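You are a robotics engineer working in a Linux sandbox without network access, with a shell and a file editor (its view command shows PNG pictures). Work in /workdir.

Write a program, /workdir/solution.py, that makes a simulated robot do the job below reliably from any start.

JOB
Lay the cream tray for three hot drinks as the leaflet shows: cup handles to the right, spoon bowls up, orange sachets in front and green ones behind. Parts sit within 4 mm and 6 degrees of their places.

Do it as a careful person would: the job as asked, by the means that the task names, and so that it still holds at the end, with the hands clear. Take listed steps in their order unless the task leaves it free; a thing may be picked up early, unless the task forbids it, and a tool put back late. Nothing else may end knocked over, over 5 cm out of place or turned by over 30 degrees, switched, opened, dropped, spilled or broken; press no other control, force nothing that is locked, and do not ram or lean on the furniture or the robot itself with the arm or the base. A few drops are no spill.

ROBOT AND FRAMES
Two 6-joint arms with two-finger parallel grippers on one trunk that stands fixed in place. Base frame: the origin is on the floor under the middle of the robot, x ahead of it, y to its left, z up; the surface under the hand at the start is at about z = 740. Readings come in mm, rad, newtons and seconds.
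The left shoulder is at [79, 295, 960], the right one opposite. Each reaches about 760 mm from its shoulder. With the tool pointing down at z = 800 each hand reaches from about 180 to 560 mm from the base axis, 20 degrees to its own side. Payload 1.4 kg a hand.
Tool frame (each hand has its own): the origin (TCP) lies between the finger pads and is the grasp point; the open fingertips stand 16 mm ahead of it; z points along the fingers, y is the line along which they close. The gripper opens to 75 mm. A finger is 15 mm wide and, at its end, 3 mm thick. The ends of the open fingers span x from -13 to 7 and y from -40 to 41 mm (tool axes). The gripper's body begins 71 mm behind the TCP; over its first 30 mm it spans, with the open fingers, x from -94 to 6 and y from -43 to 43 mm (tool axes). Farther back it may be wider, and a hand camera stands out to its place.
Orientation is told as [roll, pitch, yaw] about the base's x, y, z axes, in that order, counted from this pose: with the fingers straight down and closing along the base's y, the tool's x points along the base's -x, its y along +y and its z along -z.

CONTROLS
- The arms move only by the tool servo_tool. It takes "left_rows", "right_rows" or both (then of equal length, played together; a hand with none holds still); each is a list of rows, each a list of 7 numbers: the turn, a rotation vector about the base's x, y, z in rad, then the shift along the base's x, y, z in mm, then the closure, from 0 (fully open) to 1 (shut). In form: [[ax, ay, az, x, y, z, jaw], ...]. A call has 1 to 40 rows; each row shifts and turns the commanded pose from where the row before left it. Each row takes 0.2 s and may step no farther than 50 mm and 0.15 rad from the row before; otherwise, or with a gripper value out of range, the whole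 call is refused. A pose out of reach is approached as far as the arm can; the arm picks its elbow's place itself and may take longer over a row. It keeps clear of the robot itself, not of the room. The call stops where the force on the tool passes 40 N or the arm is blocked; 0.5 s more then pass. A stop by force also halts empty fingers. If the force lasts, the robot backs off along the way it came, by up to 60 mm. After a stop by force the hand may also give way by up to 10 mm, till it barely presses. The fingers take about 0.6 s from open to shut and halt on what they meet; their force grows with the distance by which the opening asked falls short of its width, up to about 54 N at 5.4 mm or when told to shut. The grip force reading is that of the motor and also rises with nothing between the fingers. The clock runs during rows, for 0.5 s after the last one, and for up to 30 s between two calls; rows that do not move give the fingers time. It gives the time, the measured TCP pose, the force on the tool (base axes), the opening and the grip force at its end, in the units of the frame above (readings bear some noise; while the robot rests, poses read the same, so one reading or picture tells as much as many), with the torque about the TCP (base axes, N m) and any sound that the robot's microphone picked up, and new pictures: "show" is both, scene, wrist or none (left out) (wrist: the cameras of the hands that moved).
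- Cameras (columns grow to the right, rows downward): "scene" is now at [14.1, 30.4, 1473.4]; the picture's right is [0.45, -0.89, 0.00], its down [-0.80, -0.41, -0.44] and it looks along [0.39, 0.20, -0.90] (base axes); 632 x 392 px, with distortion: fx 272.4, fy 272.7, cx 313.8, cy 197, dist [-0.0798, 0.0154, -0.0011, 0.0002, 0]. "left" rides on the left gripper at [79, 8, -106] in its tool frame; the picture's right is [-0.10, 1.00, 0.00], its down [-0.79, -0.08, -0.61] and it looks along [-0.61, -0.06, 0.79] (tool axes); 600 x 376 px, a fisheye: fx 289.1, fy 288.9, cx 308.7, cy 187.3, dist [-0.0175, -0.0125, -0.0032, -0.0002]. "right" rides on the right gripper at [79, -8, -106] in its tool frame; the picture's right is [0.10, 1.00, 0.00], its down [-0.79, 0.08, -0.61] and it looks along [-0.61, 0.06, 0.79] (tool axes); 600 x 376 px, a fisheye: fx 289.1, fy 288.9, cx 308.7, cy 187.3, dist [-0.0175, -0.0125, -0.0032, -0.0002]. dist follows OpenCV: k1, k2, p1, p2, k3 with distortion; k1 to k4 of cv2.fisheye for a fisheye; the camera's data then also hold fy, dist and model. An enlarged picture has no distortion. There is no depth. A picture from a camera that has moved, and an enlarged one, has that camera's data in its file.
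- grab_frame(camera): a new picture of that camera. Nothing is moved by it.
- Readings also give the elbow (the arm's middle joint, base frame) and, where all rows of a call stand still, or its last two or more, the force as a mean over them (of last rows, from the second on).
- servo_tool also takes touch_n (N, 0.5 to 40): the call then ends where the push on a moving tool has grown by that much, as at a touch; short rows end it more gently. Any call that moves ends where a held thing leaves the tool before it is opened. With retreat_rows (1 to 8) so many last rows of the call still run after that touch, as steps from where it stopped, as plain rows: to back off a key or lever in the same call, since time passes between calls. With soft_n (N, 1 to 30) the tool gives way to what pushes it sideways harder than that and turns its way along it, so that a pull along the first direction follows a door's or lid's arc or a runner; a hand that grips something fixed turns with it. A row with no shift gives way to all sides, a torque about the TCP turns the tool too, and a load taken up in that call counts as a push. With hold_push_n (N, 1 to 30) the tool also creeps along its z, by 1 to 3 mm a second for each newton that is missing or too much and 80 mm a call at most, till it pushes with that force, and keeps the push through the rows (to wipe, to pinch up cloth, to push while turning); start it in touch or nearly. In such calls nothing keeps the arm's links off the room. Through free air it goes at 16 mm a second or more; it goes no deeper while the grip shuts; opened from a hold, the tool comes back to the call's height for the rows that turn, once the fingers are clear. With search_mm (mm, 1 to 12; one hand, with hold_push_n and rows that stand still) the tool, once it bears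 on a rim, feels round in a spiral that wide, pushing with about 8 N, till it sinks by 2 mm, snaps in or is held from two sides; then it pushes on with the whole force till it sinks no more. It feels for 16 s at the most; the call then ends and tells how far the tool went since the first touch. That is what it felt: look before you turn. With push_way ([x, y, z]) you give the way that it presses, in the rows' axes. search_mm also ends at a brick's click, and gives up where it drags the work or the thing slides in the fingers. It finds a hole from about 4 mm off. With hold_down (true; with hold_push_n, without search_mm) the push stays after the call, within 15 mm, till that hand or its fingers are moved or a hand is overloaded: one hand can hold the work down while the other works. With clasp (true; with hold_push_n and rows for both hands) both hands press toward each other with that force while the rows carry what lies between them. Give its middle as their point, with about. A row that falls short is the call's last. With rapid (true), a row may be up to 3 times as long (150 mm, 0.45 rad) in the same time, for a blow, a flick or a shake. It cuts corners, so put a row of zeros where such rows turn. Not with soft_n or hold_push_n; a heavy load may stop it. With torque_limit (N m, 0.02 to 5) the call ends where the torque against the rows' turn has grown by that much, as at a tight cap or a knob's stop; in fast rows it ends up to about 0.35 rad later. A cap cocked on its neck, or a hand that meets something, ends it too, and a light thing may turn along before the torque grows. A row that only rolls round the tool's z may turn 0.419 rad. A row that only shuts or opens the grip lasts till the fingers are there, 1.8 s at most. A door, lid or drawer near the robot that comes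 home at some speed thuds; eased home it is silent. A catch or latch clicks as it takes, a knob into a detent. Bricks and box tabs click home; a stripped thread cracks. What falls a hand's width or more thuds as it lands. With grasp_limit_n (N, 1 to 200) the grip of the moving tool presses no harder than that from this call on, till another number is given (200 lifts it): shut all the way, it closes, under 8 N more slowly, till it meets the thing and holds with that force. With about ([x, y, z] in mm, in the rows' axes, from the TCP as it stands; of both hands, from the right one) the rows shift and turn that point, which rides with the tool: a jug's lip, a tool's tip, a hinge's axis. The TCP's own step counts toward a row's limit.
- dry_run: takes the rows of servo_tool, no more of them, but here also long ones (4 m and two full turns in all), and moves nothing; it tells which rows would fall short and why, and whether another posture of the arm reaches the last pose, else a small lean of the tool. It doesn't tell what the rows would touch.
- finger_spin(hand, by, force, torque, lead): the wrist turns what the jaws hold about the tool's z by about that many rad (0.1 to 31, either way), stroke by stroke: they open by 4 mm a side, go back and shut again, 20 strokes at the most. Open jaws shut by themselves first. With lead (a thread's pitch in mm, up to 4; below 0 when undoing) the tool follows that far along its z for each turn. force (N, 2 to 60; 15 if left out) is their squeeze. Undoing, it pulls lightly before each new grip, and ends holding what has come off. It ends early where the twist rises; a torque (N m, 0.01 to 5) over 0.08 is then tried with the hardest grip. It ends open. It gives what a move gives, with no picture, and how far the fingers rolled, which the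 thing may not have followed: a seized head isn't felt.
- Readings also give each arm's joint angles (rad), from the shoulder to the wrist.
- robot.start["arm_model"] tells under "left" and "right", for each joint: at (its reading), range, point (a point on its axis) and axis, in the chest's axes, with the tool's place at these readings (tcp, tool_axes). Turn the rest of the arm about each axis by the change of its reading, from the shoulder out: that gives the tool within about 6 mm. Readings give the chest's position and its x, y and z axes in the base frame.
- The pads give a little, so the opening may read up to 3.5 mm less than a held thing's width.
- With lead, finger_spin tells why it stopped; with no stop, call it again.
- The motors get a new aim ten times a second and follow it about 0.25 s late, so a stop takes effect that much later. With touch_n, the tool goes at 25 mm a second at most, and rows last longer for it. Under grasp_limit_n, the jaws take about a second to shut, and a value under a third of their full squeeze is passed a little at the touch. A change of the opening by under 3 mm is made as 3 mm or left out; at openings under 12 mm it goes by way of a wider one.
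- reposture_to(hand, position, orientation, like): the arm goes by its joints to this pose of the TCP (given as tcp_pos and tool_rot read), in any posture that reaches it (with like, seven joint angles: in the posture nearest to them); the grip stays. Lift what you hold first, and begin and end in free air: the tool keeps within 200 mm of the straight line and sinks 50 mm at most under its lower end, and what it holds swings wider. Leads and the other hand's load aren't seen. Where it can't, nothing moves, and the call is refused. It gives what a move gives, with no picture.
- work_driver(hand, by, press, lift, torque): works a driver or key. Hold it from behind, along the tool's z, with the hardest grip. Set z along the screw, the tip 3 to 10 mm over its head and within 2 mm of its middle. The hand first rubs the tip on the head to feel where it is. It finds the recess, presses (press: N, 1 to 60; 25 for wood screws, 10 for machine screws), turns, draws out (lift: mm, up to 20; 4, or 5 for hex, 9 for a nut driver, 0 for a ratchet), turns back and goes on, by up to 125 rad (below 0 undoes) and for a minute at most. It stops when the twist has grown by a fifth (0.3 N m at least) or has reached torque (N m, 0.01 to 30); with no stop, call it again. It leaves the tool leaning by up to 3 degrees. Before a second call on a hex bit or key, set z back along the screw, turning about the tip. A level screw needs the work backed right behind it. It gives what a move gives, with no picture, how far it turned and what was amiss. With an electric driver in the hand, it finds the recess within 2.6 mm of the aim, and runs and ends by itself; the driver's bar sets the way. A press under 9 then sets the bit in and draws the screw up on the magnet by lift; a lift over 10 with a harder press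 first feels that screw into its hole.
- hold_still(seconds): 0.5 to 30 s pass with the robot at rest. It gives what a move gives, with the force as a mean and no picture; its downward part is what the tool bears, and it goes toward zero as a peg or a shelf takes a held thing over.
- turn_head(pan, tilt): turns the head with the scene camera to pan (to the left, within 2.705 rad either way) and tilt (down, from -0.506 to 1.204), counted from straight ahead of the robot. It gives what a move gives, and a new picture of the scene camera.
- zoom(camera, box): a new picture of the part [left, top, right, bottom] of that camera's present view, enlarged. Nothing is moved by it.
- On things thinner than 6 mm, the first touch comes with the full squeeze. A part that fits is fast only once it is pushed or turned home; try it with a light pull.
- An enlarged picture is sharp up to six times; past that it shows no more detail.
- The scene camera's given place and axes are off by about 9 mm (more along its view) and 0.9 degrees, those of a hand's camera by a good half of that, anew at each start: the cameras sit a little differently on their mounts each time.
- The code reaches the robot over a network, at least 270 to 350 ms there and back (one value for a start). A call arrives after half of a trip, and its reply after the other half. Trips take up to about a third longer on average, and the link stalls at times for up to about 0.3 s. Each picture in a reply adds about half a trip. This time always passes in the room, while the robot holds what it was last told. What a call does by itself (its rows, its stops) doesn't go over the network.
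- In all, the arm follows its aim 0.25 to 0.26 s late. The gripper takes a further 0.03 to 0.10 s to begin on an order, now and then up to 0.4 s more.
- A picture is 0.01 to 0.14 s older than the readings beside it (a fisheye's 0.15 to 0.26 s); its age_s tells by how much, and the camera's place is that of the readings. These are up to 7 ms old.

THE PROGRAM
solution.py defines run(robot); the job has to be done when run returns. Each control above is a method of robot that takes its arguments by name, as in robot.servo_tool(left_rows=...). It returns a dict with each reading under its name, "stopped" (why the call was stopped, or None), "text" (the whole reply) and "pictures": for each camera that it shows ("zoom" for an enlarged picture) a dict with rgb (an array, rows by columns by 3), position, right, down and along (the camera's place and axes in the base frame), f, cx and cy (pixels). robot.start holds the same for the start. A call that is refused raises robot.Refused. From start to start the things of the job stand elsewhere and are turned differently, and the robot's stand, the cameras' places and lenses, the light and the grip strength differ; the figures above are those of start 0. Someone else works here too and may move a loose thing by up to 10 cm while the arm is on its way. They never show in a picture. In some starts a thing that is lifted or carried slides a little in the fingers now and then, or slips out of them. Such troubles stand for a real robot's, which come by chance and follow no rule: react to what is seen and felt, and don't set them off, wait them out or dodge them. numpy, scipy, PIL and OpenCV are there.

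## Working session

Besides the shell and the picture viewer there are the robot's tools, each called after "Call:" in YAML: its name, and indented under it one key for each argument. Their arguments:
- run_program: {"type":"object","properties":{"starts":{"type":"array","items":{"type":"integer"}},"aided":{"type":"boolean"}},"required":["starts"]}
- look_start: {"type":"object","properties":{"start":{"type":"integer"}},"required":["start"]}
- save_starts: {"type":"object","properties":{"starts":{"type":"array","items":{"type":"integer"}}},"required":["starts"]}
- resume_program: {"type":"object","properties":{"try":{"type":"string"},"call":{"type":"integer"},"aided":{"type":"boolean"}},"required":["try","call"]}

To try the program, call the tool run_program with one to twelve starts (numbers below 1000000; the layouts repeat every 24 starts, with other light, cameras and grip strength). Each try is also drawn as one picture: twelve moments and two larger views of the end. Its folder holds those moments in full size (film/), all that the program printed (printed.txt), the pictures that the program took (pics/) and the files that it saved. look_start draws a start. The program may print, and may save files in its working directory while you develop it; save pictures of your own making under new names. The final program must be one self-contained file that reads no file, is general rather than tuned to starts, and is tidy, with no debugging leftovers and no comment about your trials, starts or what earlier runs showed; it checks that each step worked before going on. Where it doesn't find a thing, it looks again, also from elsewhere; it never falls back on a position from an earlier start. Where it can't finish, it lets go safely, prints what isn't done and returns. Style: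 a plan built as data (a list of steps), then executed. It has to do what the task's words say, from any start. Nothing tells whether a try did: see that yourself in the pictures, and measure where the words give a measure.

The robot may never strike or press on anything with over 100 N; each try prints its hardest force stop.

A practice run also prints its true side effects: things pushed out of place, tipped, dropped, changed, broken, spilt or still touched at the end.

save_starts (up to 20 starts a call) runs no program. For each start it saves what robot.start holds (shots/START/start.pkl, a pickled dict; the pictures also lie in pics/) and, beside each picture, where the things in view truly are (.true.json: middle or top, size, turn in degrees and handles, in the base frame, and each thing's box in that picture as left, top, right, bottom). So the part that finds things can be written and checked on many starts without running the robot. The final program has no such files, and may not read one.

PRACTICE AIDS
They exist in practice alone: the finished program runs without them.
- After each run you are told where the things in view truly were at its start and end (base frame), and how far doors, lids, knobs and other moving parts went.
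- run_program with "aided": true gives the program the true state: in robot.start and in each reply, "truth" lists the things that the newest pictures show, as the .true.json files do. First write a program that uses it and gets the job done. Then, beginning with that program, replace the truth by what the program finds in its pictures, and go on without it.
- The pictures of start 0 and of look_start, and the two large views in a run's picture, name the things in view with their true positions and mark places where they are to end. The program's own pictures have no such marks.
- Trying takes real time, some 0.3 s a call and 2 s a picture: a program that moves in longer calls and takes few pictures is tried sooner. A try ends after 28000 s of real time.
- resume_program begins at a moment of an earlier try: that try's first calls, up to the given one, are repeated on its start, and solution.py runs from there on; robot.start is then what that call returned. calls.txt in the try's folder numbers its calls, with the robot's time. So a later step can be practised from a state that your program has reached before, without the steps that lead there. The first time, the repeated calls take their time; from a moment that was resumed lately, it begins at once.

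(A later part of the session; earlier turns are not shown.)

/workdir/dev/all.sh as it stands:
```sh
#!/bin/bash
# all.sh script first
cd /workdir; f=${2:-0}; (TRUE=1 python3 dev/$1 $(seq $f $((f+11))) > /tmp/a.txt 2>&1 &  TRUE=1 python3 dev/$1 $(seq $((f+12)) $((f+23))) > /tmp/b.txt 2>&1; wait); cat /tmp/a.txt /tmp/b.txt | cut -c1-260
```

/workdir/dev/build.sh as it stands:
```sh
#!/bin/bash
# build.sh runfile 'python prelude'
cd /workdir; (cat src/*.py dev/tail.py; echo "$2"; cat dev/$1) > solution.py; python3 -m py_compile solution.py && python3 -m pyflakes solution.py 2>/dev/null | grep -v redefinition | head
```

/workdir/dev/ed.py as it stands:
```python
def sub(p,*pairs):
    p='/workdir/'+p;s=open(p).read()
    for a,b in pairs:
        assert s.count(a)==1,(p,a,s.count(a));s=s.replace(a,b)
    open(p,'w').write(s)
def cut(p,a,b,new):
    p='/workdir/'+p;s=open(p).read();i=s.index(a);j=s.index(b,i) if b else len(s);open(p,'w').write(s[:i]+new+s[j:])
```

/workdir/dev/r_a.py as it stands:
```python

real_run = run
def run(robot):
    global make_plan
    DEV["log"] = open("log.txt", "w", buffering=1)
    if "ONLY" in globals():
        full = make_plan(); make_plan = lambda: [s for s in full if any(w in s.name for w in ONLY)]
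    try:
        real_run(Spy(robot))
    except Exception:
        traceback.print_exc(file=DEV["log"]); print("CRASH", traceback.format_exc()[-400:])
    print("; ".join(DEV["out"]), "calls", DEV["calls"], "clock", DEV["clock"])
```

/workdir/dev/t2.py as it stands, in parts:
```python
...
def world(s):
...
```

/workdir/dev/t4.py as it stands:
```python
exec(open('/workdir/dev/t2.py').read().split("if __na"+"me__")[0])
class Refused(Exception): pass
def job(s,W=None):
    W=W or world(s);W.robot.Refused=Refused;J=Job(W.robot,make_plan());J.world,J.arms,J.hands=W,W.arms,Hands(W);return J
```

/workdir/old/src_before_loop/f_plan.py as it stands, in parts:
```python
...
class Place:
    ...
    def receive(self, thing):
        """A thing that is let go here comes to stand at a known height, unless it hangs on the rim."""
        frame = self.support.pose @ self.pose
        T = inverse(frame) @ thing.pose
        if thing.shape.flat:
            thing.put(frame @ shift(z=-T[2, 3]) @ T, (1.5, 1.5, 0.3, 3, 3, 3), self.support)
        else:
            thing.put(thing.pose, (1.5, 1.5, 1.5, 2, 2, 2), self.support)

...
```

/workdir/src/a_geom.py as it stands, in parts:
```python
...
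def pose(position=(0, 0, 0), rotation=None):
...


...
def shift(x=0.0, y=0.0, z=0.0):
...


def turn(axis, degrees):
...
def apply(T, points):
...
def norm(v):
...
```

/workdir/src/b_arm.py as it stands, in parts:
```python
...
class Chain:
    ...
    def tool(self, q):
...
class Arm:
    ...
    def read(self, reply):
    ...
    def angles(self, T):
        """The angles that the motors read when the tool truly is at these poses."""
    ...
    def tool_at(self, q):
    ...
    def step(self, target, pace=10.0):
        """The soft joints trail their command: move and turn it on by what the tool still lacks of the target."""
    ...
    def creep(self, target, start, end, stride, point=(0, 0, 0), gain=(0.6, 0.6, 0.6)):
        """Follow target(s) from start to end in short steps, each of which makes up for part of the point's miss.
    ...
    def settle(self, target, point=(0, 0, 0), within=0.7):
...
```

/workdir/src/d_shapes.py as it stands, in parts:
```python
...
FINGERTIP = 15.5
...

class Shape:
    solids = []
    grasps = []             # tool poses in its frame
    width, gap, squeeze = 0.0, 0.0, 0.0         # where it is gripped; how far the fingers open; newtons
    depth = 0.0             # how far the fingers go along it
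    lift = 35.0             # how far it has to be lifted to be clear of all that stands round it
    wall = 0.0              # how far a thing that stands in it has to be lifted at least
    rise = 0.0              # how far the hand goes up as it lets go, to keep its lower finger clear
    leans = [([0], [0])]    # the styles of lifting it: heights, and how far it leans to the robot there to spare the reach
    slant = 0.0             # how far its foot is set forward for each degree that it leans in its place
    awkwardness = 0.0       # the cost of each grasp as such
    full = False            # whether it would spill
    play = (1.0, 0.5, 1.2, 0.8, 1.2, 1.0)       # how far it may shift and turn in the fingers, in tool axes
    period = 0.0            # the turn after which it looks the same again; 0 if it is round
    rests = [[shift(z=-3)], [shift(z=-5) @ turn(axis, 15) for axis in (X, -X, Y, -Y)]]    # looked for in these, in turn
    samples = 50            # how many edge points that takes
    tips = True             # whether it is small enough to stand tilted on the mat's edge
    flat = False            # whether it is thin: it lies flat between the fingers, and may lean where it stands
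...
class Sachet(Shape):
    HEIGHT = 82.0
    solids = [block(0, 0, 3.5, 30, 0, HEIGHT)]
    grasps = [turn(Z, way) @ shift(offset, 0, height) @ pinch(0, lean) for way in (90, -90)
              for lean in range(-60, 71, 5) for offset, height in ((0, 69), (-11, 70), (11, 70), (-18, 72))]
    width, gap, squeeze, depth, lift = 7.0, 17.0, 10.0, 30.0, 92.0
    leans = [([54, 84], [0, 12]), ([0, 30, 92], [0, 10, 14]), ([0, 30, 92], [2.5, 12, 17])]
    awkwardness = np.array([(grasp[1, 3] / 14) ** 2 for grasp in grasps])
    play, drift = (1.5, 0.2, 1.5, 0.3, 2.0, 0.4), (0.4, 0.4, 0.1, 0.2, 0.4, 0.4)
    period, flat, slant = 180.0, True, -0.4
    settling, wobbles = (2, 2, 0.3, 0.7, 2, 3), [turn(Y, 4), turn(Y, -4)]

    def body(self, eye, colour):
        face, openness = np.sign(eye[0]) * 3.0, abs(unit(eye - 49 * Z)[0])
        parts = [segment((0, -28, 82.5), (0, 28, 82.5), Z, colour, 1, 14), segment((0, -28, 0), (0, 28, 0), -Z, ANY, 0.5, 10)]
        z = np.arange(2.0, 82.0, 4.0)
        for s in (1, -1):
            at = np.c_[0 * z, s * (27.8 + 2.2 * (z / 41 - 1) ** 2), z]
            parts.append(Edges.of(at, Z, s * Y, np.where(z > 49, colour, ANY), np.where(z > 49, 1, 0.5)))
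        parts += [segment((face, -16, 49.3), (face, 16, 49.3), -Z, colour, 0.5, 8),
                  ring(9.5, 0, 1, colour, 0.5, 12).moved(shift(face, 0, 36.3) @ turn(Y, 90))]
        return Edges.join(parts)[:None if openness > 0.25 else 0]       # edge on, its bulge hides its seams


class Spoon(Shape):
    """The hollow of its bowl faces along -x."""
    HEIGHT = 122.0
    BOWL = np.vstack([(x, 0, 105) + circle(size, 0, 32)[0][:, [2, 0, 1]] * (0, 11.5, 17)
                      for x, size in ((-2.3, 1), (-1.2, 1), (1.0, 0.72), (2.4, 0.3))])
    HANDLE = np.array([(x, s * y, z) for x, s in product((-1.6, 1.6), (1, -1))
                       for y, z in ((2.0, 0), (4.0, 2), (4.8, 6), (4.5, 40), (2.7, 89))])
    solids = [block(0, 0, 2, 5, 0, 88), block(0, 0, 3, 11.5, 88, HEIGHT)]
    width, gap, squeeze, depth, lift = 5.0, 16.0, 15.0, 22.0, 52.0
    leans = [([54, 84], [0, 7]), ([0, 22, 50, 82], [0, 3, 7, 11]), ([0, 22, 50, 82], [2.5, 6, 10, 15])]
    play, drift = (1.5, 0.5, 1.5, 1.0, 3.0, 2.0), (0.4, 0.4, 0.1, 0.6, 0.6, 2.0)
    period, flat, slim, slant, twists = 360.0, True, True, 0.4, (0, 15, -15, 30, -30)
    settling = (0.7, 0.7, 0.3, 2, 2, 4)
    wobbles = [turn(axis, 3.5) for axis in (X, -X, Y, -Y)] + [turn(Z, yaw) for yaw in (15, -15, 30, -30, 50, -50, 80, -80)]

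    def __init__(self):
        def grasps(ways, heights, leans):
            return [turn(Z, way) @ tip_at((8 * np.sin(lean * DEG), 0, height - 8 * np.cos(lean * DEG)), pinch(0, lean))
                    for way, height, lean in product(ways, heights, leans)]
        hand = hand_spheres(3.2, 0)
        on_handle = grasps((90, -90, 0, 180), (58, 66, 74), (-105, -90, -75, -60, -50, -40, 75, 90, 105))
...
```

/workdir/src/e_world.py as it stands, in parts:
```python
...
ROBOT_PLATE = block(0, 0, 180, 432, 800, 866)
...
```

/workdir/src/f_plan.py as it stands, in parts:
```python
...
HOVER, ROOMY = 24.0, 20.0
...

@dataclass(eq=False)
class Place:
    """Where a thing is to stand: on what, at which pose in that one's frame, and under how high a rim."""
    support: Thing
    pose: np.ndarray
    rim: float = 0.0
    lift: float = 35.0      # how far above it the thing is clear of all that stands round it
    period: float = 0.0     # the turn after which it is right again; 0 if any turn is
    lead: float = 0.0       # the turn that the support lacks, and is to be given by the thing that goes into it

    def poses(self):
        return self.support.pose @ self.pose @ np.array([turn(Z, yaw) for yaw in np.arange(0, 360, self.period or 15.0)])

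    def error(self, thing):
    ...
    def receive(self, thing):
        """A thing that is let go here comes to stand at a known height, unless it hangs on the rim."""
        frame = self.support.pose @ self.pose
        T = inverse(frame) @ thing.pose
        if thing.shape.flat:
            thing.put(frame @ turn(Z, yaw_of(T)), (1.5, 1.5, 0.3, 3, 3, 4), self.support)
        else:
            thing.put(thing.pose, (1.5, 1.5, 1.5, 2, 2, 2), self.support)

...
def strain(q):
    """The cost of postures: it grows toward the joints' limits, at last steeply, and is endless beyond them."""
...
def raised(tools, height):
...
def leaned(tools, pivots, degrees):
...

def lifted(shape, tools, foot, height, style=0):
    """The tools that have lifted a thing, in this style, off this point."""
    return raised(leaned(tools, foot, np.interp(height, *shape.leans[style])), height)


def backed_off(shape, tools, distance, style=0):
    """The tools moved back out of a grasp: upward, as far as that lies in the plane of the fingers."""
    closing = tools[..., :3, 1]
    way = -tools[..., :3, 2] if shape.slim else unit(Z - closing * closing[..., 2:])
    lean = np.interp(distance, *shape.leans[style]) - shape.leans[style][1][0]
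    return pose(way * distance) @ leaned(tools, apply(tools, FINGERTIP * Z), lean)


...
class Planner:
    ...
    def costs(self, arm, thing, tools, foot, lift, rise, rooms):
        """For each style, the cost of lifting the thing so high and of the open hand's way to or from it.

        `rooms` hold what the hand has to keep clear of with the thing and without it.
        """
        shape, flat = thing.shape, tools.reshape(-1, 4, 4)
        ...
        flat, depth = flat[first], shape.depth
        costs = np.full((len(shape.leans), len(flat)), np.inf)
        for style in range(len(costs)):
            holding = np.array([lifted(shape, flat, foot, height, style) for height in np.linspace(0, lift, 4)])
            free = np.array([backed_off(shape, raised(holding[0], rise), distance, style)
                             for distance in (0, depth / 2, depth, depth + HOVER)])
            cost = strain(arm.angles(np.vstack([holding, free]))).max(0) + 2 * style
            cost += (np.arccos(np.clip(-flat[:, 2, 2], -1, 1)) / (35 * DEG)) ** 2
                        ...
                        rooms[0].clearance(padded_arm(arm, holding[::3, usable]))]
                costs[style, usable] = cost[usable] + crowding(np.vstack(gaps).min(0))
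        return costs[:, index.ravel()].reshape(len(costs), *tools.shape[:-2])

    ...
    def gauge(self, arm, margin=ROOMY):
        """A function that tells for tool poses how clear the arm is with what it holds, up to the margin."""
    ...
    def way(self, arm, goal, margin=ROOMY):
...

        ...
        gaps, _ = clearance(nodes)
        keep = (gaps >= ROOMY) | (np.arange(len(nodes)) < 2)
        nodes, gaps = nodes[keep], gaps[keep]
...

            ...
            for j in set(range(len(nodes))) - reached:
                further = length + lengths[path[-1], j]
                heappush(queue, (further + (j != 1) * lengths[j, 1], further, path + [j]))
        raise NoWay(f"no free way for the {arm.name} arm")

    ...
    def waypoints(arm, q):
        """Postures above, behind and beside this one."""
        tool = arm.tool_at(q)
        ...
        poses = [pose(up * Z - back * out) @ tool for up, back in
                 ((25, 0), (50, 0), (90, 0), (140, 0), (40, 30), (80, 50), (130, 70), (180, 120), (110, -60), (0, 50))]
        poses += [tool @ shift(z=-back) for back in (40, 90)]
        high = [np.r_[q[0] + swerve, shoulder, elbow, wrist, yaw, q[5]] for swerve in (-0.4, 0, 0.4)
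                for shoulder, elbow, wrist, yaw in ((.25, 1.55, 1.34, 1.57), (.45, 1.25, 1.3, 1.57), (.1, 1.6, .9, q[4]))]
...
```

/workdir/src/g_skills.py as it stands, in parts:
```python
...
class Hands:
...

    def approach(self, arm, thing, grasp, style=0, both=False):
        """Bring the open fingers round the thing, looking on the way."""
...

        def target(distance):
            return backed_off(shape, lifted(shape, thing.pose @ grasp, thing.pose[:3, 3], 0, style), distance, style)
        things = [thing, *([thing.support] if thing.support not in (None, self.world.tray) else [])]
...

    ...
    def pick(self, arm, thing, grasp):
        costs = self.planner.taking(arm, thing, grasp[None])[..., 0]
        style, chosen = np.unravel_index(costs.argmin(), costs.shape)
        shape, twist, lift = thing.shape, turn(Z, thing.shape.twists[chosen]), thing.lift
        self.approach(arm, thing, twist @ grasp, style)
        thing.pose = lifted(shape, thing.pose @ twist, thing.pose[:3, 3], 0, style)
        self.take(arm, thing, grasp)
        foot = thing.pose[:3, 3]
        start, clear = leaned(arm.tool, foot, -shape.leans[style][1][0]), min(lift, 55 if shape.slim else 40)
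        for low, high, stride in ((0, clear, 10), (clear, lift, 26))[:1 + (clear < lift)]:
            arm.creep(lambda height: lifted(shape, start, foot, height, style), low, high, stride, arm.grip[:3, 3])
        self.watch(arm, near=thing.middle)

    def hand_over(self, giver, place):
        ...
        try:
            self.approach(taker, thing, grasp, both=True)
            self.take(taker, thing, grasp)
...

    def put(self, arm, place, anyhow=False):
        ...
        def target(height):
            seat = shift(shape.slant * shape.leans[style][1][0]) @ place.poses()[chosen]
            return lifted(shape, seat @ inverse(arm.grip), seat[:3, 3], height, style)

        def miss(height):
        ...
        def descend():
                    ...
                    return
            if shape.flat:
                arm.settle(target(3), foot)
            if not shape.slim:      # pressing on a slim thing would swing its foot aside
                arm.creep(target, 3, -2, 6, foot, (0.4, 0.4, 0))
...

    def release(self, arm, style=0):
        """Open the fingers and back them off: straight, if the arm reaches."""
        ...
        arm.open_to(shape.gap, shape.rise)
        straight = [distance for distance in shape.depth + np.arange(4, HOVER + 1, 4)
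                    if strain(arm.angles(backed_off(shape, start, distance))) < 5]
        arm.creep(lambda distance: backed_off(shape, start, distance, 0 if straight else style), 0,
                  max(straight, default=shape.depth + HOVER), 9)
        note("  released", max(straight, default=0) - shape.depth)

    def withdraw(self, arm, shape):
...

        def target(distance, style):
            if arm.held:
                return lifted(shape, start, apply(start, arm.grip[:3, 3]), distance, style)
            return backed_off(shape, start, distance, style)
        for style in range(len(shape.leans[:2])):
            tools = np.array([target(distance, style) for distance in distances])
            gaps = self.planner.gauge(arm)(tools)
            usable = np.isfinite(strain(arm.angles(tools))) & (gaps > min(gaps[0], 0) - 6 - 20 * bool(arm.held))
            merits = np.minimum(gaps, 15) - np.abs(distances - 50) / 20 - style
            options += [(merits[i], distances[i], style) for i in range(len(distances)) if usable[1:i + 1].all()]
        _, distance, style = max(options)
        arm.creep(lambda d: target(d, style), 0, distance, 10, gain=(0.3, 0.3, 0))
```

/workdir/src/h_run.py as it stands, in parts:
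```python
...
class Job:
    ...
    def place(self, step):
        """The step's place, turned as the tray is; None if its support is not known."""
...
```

```bash
cd /workdir; cat > dev/e.py <<'EOF'
from ed import *
sub('src/d_shapes.py',
("""    leans = [([0], [0])]    # the styles of lifting it: heights, and how far it leans to the robot there to spare the reach
""","""    styles = [Style()]      # the ways of lifting it
"""),
("""class Shape:
""","""@dataclass
class Style:
    \"\"\"A way of lifting a thing: how far it leans toward the robot at these heights, to spare the arm's reach.\"\"\"
    heights: tuple = (0,)
    leans: tuple = (0,)
    cost: float = 0.0

    def lean(self, height=0.0):
        return np.interp(height, self.heights, self.leans)


class Shape:
"""),
("""    leans = [([54, 84], [0, 12]), ([0, 30, 92], [0, 10, 14]), ([0, 30, 92], [2.5, 12, 17])]
""","""    styles = [Style((54, 84), (0, 12)), Style((0, 30, 92), (0, 10, 14), 2), Style((0, 30, 92), (2.5, 12, 17), 4)]
"""),
("""    leans = [([54, 84], [0, 7]), ([0, 22, 50, 82], [0, 3, 7, 11]), ([0, 22, 50, 82], [2.5, 6, 10, 15])]
""","""    styles = [Style((54, 84), (0, 7)), Style((0, 22, 50, 82), (0, 3, 7, 11), 2),
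              Style((0, 22, 50, 82), (1.1, 4.5, 8.5, 13), 7), Style((0, 22, 50, 82), (2.5, 6, 10, 15), 13)]
"""),
("360.0, True, True, 0.4, (0, 15","360.0, True, True, -0.5, (0, 15"),
("settling = (0.7, 0.7, 0.3, 2, 2, 4)","settling = (0.7, 0.7, 0.3, 2, 2, 0.8)"))
sub('src/f_plan.py',
("(1.5, 1.5, 0.3, 3, 3, 4)","(1.5, 1.5, 0.3, 3, 3, 3)"),
("""def lifted(shape, tools, foot, height, style=0):
    \"\"\"The tools that have lifted a thing, in this style, off this point.\"\"\"
    return raised(leaned(tools, foot, np.interp(height, *shape.leans[style])), height)
""","""def lifted(tools, foot, height, style):
    \"\"\"The tools that have lifted a thing, in this style, off this point.\"\"\"
    return raised(leaned(tools, foot, style.lean(height)), height)
"""),
("def backed_off(shape, tools, distance, style=0):","def backed_off(shape, tools, distance, style):"),
("""    lean = np.interp(distance, *shape.leans[style]) - shape.leans[style][1][0]
    return pose(way * distance) @ leaned(tools, apply(tools, FINGERTIP * Z), lean)
""","""    return pose(way * distance) @ leaned(tools, apply(tools, FINGERTIP * Z), style.lean(distance) - style.lean())
"""),
("""        costs = np.full((len(shape.leans), len(flat)), np.inf)
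        for style in range(len(costs)):
            holding = np.array([lifted(shape, flat, foot, height, style)""","""        costs = np.full((len(shape.styles), len(flat)), np.inf)
        for i, style in enumerate(shape.styles):
            holding = np.array([lifted(flat, foot, height, style)"""),
(".max(0) + 2 * style",".max(0) + style.cost"),
("costs[style, usable] =","costs[i, usable] ="))
sub('src/g_skills.py',
("def approach(self, arm, thing, grasp, style=0, both=False):","def approach(self, arm, thing, grasp, style, both=False):"),
("lifted(shape, thing.pose @ grasp,","lifted(thing.pose @ grasp,"),
("""        style, chosen = np.unravel_index(costs.argmin(), costs.shape)
        shape, twist, lift = thing.shape, turn(Z, thing.shape.twists[chosen]), thing.lift
""","""        i, k = np.unravel_index(costs.argmin(), costs.shape)
        shape, lift = thing.shape, thing.lift
        style, twist = shape.styles[i], turn(Z, shape.twists[k])
"""),
("lifted(shape, thing.pose @ twist,","lifted(thing.pose @ twist,"),
("-shape.leans[style][1][0])","-style.lean())"),
("lifted(shape, start, foot, height, style)","lifted(start, foot, height, style)"),
("self.approach(taker, thing, grasp, both=True)","self.approach(taker, thing, grasp, thing.shape.styles[0], both=True)"),
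("""        style, chosen = np.unravel_index(costs.argmin(), costs.shape)
        high, low, edge = place.rim + 16, place.rim + 7, place.rim + 2.5
""","""        i, chosen = np.unravel_index(costs.argmin(), costs.shape)
        style, high, low, edge = shape.styles[i], place.rim + 16, place.rim + 7, place.rim + 2.5
"""),
("shape.slant * shape.leans[style][1][0]","shape.slant * style.lean()"),
("lifted(shape, seat @ inverse","lifted(seat @ inverse"),
("""            if shape.flat:
                arm.settle(target(3), foot)
""","""            if shape.slim and norm(miss(3)[3:5]) > 1.0:
                arm.step(target(3))
            if shape.flat:
                arm.settle(target(3), foot)
"""),
("def release(self, arm, style=0):","def release(self, arm, style=None):"),
("""        straight = [distance for distance in shape.depth + np.arange(4, HOVER + 1, 4)
                    if strain(arm.angles(backed_off(shape, start, distance))) < 5]
        arm.creep(lambda distance: backed_off(shape, start, distance, 0 if straight else style), 0,
                  max(straight, default=shape.depth + HOVER), 9)
""","""        straight = [distance for distance in shape.depth + np.arange(4, HOVER + 1, 4)
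                    if strain(arm.angles(backed_off(shape, start, distance, shape.styles[0]))) < 5]
        style = shape.styles[0] if straight or not style else style
        arm.creep(lambda distance: backed_off(shape, start, distance, style), 0,
                  max(straight, default=shape.depth + HOVER), 9)
"""),
("return lifted(shape, start, apply(start","return lifted(start, apply(start"),
("""        for style in range(len(shape.leans[:2])):
""","""        for i, style in enumerate(shape.styles[:2]):
"""),
("""/ 20 - style
            options += [(merits[i], distances[i], style) for i in range(len(distances)) if usable[1:i + 1].all()]
        _, distance, style = max(options)
        arm.creep(lambda d: target(d, style), 0""","""/ 20 - i
            options += [(merits[k], distances[k], i) for k in range(len(distances)) if usable[1:k + 1].all()]
        _, distance, i = max(options)
        arm.creep(lambda d: target(d, shape.styles[i]), 0"""))
EOF
cd dev; python3 e.py; cd ..; grep -n 'leans\[' src/*.py; dev/build.sh r_a.py ''; time dev/all.sh smoke.py 24
```

```text
24 0 [420 270] 751 [0.58 1.46] hhol21l sspo20l
25 1 [466 186] 849 [0.7  1.49] psac12l osac10l rel psac18l rel sspo21rH rel sspo27r>H
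26 2 [420 220] 790 [0.73 1.42] sspo23l> rsau11l
27 3 [420 220] 751 [0.67 1.5 ] sspo24l
28 4 [470 170] 810 [0.66 1.46] psac13l osac11l rel psac19l rel osac28r> osac14l sspo29rH rel sspo25rH
29 5 [416 235] 752 [0.69 1.48] sspo22l rsau11l
30 6 [420 170] 807 [0.71 1.49] psac9l psac10l sspo25rH rsau10l
31 7 [416 301] 730 [0.73 1.47] sspo18l <NoWay('no free way for the left arm') @['carry_out', 'put', 'travel', 'way']>
32 8 [412 152] 789 [0.66 1.5 ] psac9r psac10l sspo29r>H <NoWay('no free way for the right arm') @['carry_out', 'put', 'travel', 'way']> rsau11l
33 9 [420 220] 808 [0.72 1.48] sspo24rH
34 10 [470 170] 807 [0.68 1.48] psac14l osac12l psac19l osac22r> sspo30rH rel sspo28rH
35 11 [420 170] 807 [0.7  1.49] rel sspo25rH rsau12l
36 12 [470 170] 806 [0.66 1.46] psac12l osac11l psac17l osac27r> osac12l sspo26rH rel sspo25rH
37 13 [470 120] 883 [0.68 1.45] gsac10l psac10l osac13l gsac10l psac22r> psac10l osac20r> osac10l sspo31rH rel sspo30rH
38 14 [470 141] 850 [0.65 1.42] gsac11l psac17l osac13l gsac20r> gsac11l rel psac26l rel osac25r> osac10l sspo39r>H sspo14l rel sspo27rH
39 15 [420 270] 751 [0.74 1.47] sspo21l rsau10l
40 16 [418 208] 771 [0.72 1.5 ] sspo25rH rsau10l
41 17 [420 270] 752 [0.73 1.46] sspo21l rsau10l
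42 18 [420 120] 772 [0.64 1.45] psac11l sspo24rH
43 19 [468 241] 849 [0.65 1.46] gsac11l psac12l osac10l gsac26r> gsac12l rel psac20l> rel osac29l> hhol10l rel sspo24rH
44 20 [420 170] 789 [0.73 1.49] sspo22l rsau11l
45 21 [420 270] 751 [0.74 1.43] sspo20l rsau10l
46 22 [470 133] 807 [0.67 1.45] gsac10l psac17l osac12l gsac9l psac20l rel osac20r> sspo31rH rel sspo27rH
47 23 [470 220] 811 [0.67 1.48] gsac9l rel psac12l osac10l gsac21r> gsac10l psac22l rel osac25r> osac13l rel rel sspo24rH
real	6m12.685s
user	11m41.902s
sys	0m25.324s
```

```bash
cd /workdir; (V=1 TRUE=1 python3 dev/smoke.py 31 > /tmp/a.txt 2>&1 & V=1 TRUE=1 python3 dev/smoke.py 32 > /tmp/b.txt 2>&1; wait); grep -B8 -A8 TROUBLE /tmp/a.txt | cut -c1-110 | grep -v 'Place\|^ \[\|^ *\[' | head -40; grep -B30 -A28 TROUBLE /tmp/b.txt | grep 'route\|TROU\|=====\|put cost' | cut -c1-110;  grep -B30 -A28 TROUBLE /tmp/a.txt | grep 'route\|TROU\|=====\|put cost' | cut -c1-110
```

```text
===== yellow lid 1
route yellow lid 0.2 left True False
  approach [-0.24  0.14 -0.26  0.05  0.09  0.  ]
  at [-0.1   0.02 -0.1   0.07  0.13  0.  ] [-0.2 -0.3 -1.4]
  width 16.0
  put cost 0.07959553360870278 [0.08]
TROUBLE no free way for the left arm
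  put cost 0.07959553360870278 [0.08]
===== yellow lid 1
route yellow lid 0.6 right True False
  put cost 0.48632716443392654 [0.49]
TROUBLE no free way for the right arm
  put cost 0.48430006045682894 [0.48]
===== yellow lid 1
route yellow lid 0.2 left True False
  put cost 0.07959553360870278 [0.08]
TROUBLE no free way for the left arm
  put cost 0.07959553360870278 [0.08]
```

```bash
cd /workdir; cat > dev/t21.py <<'EOF'
src=open('/workdir/dev/smoke.py').read()
pre,main=src.split("if __na"+"me__=='__main__':")
exec(pre)
way0=Planner.way
def way(self,arm,goal,margin=ROOMY):
    try: return way0(self,arm,goal,margin)
    except NoWay:
        g=self.gauge(arm,margin)
        for n,q in (('start',arm.q),('goal',goal)):
            w=np.array([q,*self.waypoints(arm,q)]);print(n,arm.tool_at(q)[:3,3],q,'\n',g(arm.tool_at(w)).round(0),'\n',strain(w).round(0))
            T=arm.tool_at(q);print([ (h,round(float(g(raised(T,h)[None])[0]),1)) for h in range(0,140,15)])
        print([(t.name,t.pose[:3,3].round()) for t in self.world.things if norm(t.pose[:2,3]-arm.tool[:2,3])<150])
        sys.exit()
Planner.way=way
exec("if 1:"+main)
EOF
(TRUE=1 python3 dev/t21.py 31 > /tmp/a.txt 2>&1 & TRUE=1 python3 dev/t21.py 32 > /tmp/b.txt 2>&1; wait); cat /tmp/a.txt /tmp/b.txt
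```

```text
start [198.83 167.42 813.86] [0.53 0.19 2.41 0.76 1.46 0.5 ] 
 [  5. -11. -11.   5.  20. -31.  -5.  20.  20.  20. -21.  -5.   5.  20.  20.  20.  20.  20.  20.  20.  20.  20.] 
 [ 0.  0.  0.  0.  0.  0.  0.  1. inf  0.  0.  0.  0.  0.  0.  0.  0.  0.  0.  0.  0.  0.]
[(0, 5.3), (15, -9.7), (30, -11.6), (45, -11.6), (60, -11.6), (75, -10.3), (90, 4.6), (105, 19.6), (120, 20.0), (135, 20.0)]
goal [489.23 143.43 865.67] [0.16 0.77 1.27 1.19 1.37 1.44] 
 [20. 20. 20. 20. 20. 20. 20. 20. 20. 20. 20. 20. 20. 20. 20. 20. 20. 20. 20. 20. 20. 20.] 
 [ 0.  0.  0. inf inf  0.  0. inf inf inf  0.  0. inf  0.  0.  0.  0.  0.  0.  0.  0.  0.]
[(0, 20.0), (15, 20.0), (30, 20.0), (45, 20.0), (60, 20.0), (75, 20.0), (90, 20.0), (105, 20.0), (120, 20.0), (135, 20.0)]
[('blue cup', array([247.,  32., 747.])), ('yellow lid', array([197., 167., 781.]))]
start [197.08  48.14 813.92] [1.01 0.66 1.68 0.97 1.41 1.01] 
 [  5. -13. -13.   5.  20. -24.  -5.  20.  20.  20. -11.  -6.   4.  20.  20.  20.  20.  20.  20. -75. -22. -64.] 
 [ 0.  0.  0.  0.  5.  0.  0.  0. inf inf  0.  0.  0.  0.  0.  0.  0.  0.  0.  0.  0.  0.]
[(0, 5.2), (15, -9.8), (30, -13.3), (45, -13.4), (60, -13.4), (75, -10.2), (90, 4.8), (105, 19.8), (120, 20.0), (135, 20.0)]
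goal [487.97  -7.91 865.65] [0.44 0.98 0.89 1.32 1.39 1.75] 
 [20. 20. 20. 20. 20. 20. 20. 20. 20. 20. 20. 20. 20. 20. 20. 20. 20. 20. 20. 20. 20. 20.] 
 [ 0.  2. inf inf inf  0.  1. inf inf inf  0.  9. inf  0.  0.  0.  0.  0.  0.  0.  0.  0.]
[(0, 20.0), (15, 20.0), (30, 20.0), (45, 20.0), (60, 20.0), (75, 20.0), (90, 20.0), (105, 20.0), (120, 20.0), (135, 20.0)]
[('yellow lid', array([195.,  48., 781.]))]
```

```bash
cd /workdir; cat > dev/t22.py <<'EOF'
exec(open('/workdir/dev/t4.py').read())
for s in range(24):
    J=job(s);o=[]
    for t in J.world.things:
        if t.shape.tips and not t.shape.flat:
            P=apply(t.pose,t.shape.skin);g=[ROBOT_PLATE.distance(P+h*Z).min() for h in (0,35,70)]
            if min(g)<12: o.append(f"{t.name} {t.pose[:2,3].round()} {np.round(g)}")
    print(s,*o)
EOF
TRUE=1 python3 dev/t22.py; python3 - <<'EOF'
from PIL import Image
im=Image.open('/workdir/shots/7/pics/000_scene.png');im.resize((1264,784)).save('/workdir/m.png')
EOF
```

```text
0 yellow lid [217.  92.] [37. 10.  9.]
1
2 yellow lid [213. 249.] [34.  7.  5.] white lid [213.  52.] [34.  7.  5.]
3 white lid [206. 177.] [28.  4. -2.]
4
5 white lid [219. 191.] [39. 12. 11.]
6
7 yellow lid [197. 168.] [ 25.   5. -12.]
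8 yellow lid [195.  48.] [ 24.   5. -13.] white lid [212. 195.] [33.  5.  3.]
9
10
11 white lid [207. 138.] [30.  5. -1.]
12
13
14
15
16 white lid [216. 321.] [37.  9.  8.]
17
18
19
20
21 yellow lid [215. 448.] [38. 12. 11.]
22
23
```

View /workdir/m.png

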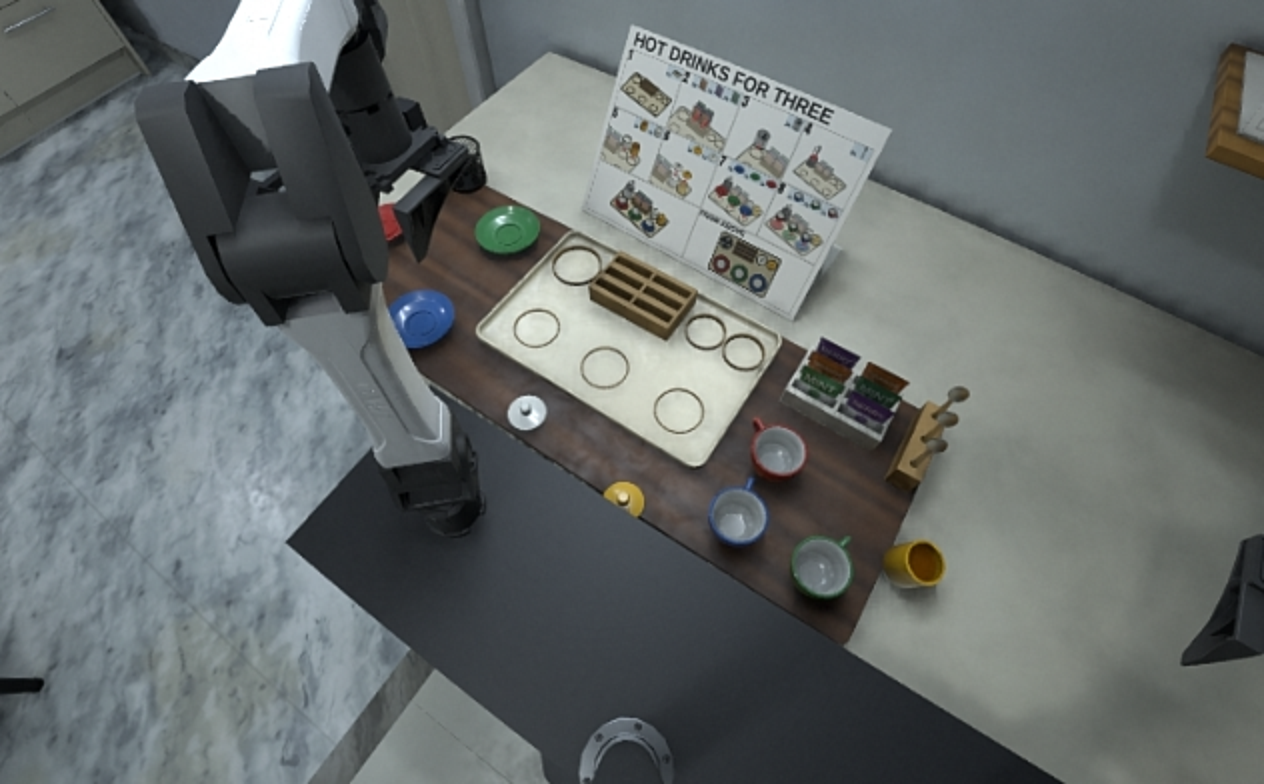

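```bash
cd /workdir; cat > dev/e.py <<'EOF'
from ed import *
sub('src/f_plan.py',
("""(180, 120), (110, -60), (0, 50))]""","""(180, 120), (110, -60), (0, 50),
                  (0, -60))]"""))
EOF
cd dev; python3 e.py; cd ..; dev/build.sh r_a.py '';  (W=lid TRUE=1 python3 dev/smoke.py 31 > /tmp/a.txt 2>&1 & W=lid TRUE=1 python3 dev/smoke.py 32 > /tmp/b.txt 2>&1; wait); cat /tmp/a.txt /tmp/b.txt; (W=jar,lid TRUE=1 python3 dev/smoke.py 31 > /tmp/a.txt 2>&1 & W=jar,lid TRUE=1 python3 dev/smoke.py 32 > /tmp/b.txt 2>&1; wait); cat /tmp/a.txt /tmp/b.txt
```

```text
31 7 [416 301] 163 [0.72 1.5 ] <NoWay('no free way for the right arm') @['carry_out', 'put', 'travel', 'way']> <NoWay('no free way for the right arm') @['attempt', 'put', 'travel', 'way']> <NoWay('no free way for the right arm') @['carry_out', 'put', 'travel', 'way']> <NoWay('no free way for the right arm') @['attempt', 'put', 'travel', 'way']> <NoWay('no free way for the right arm') @['carry_out', 'put', 'travel', 'way']>
32 8 [412 152] 62 [1.26 1.34]
31 7 [416 301] 146 [0.97 1.38] <NoWay('no free way for the left arm') @['carry_out', 'put', 'travel', 'way']>
32 8 [412 152] 147 [0.7 1.5] <NoWay('no free way for the right arm') @['carry_out', 'put', 'travel', 'way']>
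```

```bash
cd /workdir; (W=jar,lid TRUE=1 python3 dev/t21.py 31 > /tmp/a.txt 2>&1 & W=jar,lid TRUE=1 python3 dev/t21.py 32 > /tmp/b.txt 2>&1; wait); cat /tmp/a.txt /tmp/b.txt
```

```text
start [198.83 167.42 813.86] [0.53 0.19 2.41 0.76 1.46 0.5 ] 
 [  5. -11. -11.   5.  20. -31.  -5.  20.  20.  20. -21.  19.  -5.   5.  20.  20.  20.  20.  20.  20.  20.  20.  20.] 
 [ 0.  0.  0.  0.  0.  0.  0.  1. inf  0.  0.  0.  0.  0.  0.  0.  0.  0.  0.  0.  0.  0.  0.]
[(0, 5.3), (15, -9.7), (30, -11.6), (45, -11.6), (60, -11.6), (75, -10.3), (90, 4.6), (105, 19.6), (120, 20.0), (135, 20.0)]
goal [489.24 143.41 865.67] [0.16 0.77 1.27 1.19 1.37 1.44] 
 [20. 20. 20. 20. 20. 20. 20. 20. 20. 20. 20. 20. 20. 20. 20. 20. 20. 20. 20. 20. 20. 20. 20.] 
 [ 0.  0.  0. inf inf  0.  0. inf inf inf  0.  9.  0. inf  0.  0.  0.  0.  0.  0.  0.  0.  0.]
[(0, 20.0), (15, 20.0), (30, 20.0), (45, 20.0), (60, 20.0), (75, 20.0), (90, 20.0), (105, 20.0), (120, 20.0), (135, 20.0)]
[('blue cup', array([247.,  32., 747.])), ('yellow lid', array([197., 167., 781.]))]
start [197.08  48.14 813.92] [1.01 0.66 1.68 0.97 1.41 1.01] 
 [  5. -13. -13.   5.  20. -24.  -5.  20.  20.  20. -11.  10.  -6.   4.  20.  20.  20.  20.  20.  20. -75. -22. -64.] 
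 [ 0.  0.  0.  0.  5.  0.  0.  0. inf inf  0.  0.  0.  0.  0.  0.  0.  0.  0.  0.  0.  0.  0.]
[(0, 5.2), (15, -9.8), (30, -13.3), (45, -13.4), (60, -13.4), (75, -10.2), (90, 4.8), (105, 19.8), (120, 20.0), (135, 20.0)]
goal [487.97  -7.92 865.65] [0.44 0.98 0.89 1.32 1.39 1.75] 
 [20. 20. 20. 20. 20. 20. 20. 20. 20. 20. 20. 13. 20. 20. 20. 20. 20. 20. 20. 20. 20. 20. 20.] 
 [ 0.  2. inf inf inf  0.  1. inf inf inf  0. inf  9. inf  0.  0.  0.  0.  0.  0.  0.  0.  0.]
[(0, 20.0), (15, 20.0), (30, 20.0), (45, 20.0), (60, 20.0), (75, 20.0), (90, 20.0), (105, 20.0), (120, 20.0), (135, 20.0)]
[('yellow lid', array([195.,  48., 781.]))]
```

```bash
cd /workdir; cat > dev/e.py <<'EOF'
from ed import *
sub('src/f_plan.py',
("""(180, 120), (110, -60), (0, 50),
                  (0, -60))]""","""(180, 120), (110, -60), (0, 50))]"""),
("""        poses += [tool @ shift(z=-back) for back in (40, 90)]
""","""        poses += [tool @ shift(z=-back) for back in (40, 90)] + [shift(ahead, 0, up) @ tool for ahead, up in ((50, 20), (70, 70))]
"""),
("Postures above, behind and beside this one.","Postures above, behind, before and beside this one."))
EOF
cd dev; python3 e.py; cd ..; dev/build.sh r_a.py ''; (W=jar,lid TRUE=1 python3 dev/smoke.py 31 7 3 > /tmp/a.txt 2>&1 & W=jar,lid TRUE=1 python3 dev/smoke.py 32 8 11 > /tmp/b.txt 2>&1; wait); cat /tmp/a.txt /tmp/b.txt
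```

```text
31 7 [416 301] 146 [0.97 1.38] <NoWay('no free way for the left arm') @['carry_out', 'put', 'travel', 'way']>
7 7 [416 301] 146 [0.75 1.35] <NoWay('no free way for the left arm') @['carry_out', 'put', 'travel', 'way']>
3 3 [420 220] 128 [0.97 1.34]
32 8 [412 152] 147 [0.7 1.5] <NoWay('no free way for the right arm') @['carry_out', 'put', 'travel', 'way']>
8 8 [412 152] 146 [0.58 1.48] <NoWay('no free way for the right arm') @['carry_out', 'put', 'travel', 'way']>
11 11 [420 170] 127 [0.83 1.34]
```

```bash
cd /workdir; cat > dev/e.py <<'EOF'
from ed import *
sub('src/f_plan.py',
(""" + [shift(ahead, 0, up) @ tool for ahead, up in ((50, 20), (70, 70))]
""",""" + [shift(35) @ tool, shift(60, 0, 60) @ tool]
"""),
("keep = (gaps >= ROOMY) | (np.arange(len(nodes)) < 2)","keep = (gaps >= min(ROOMY, max(gaps[:2].min() + 5, 10))) | (np.arange(len(nodes)) < 2)"),
("""                further = length + lengths[path[-1], j]
""","""                further = length + lengths[path[-1], j] + (j != 1) * (ROOMY - gaps[j]) / 2
"""))
EOF
cd dev; python3 e.py; cd ..; dev/build.sh r_a.py ''; (W=jar,lid TRUE=1 python3 dev/smoke.py 31 7 3 > /tmp/a.txt 2>&1 & W=jar,lid TRUE=1 python3 dev/smoke.py 32 8 11 > /tmp/b.txt 2>&1; wait); cat /tmp/a.txt /tmp/b.txt
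```

```text
31 7 [416 301] 126 [0.97 1.38]
7 7 [416 301] 126 [0.75 1.34]
3 3 [420 220] 128 [0.97 1.34]
32 8 [412 152] 129 [0.88 1.34]
8 8 [412 152] 128 [0.8  1.34]
11 11 [420 170] 127 [0.83 1.34]
```

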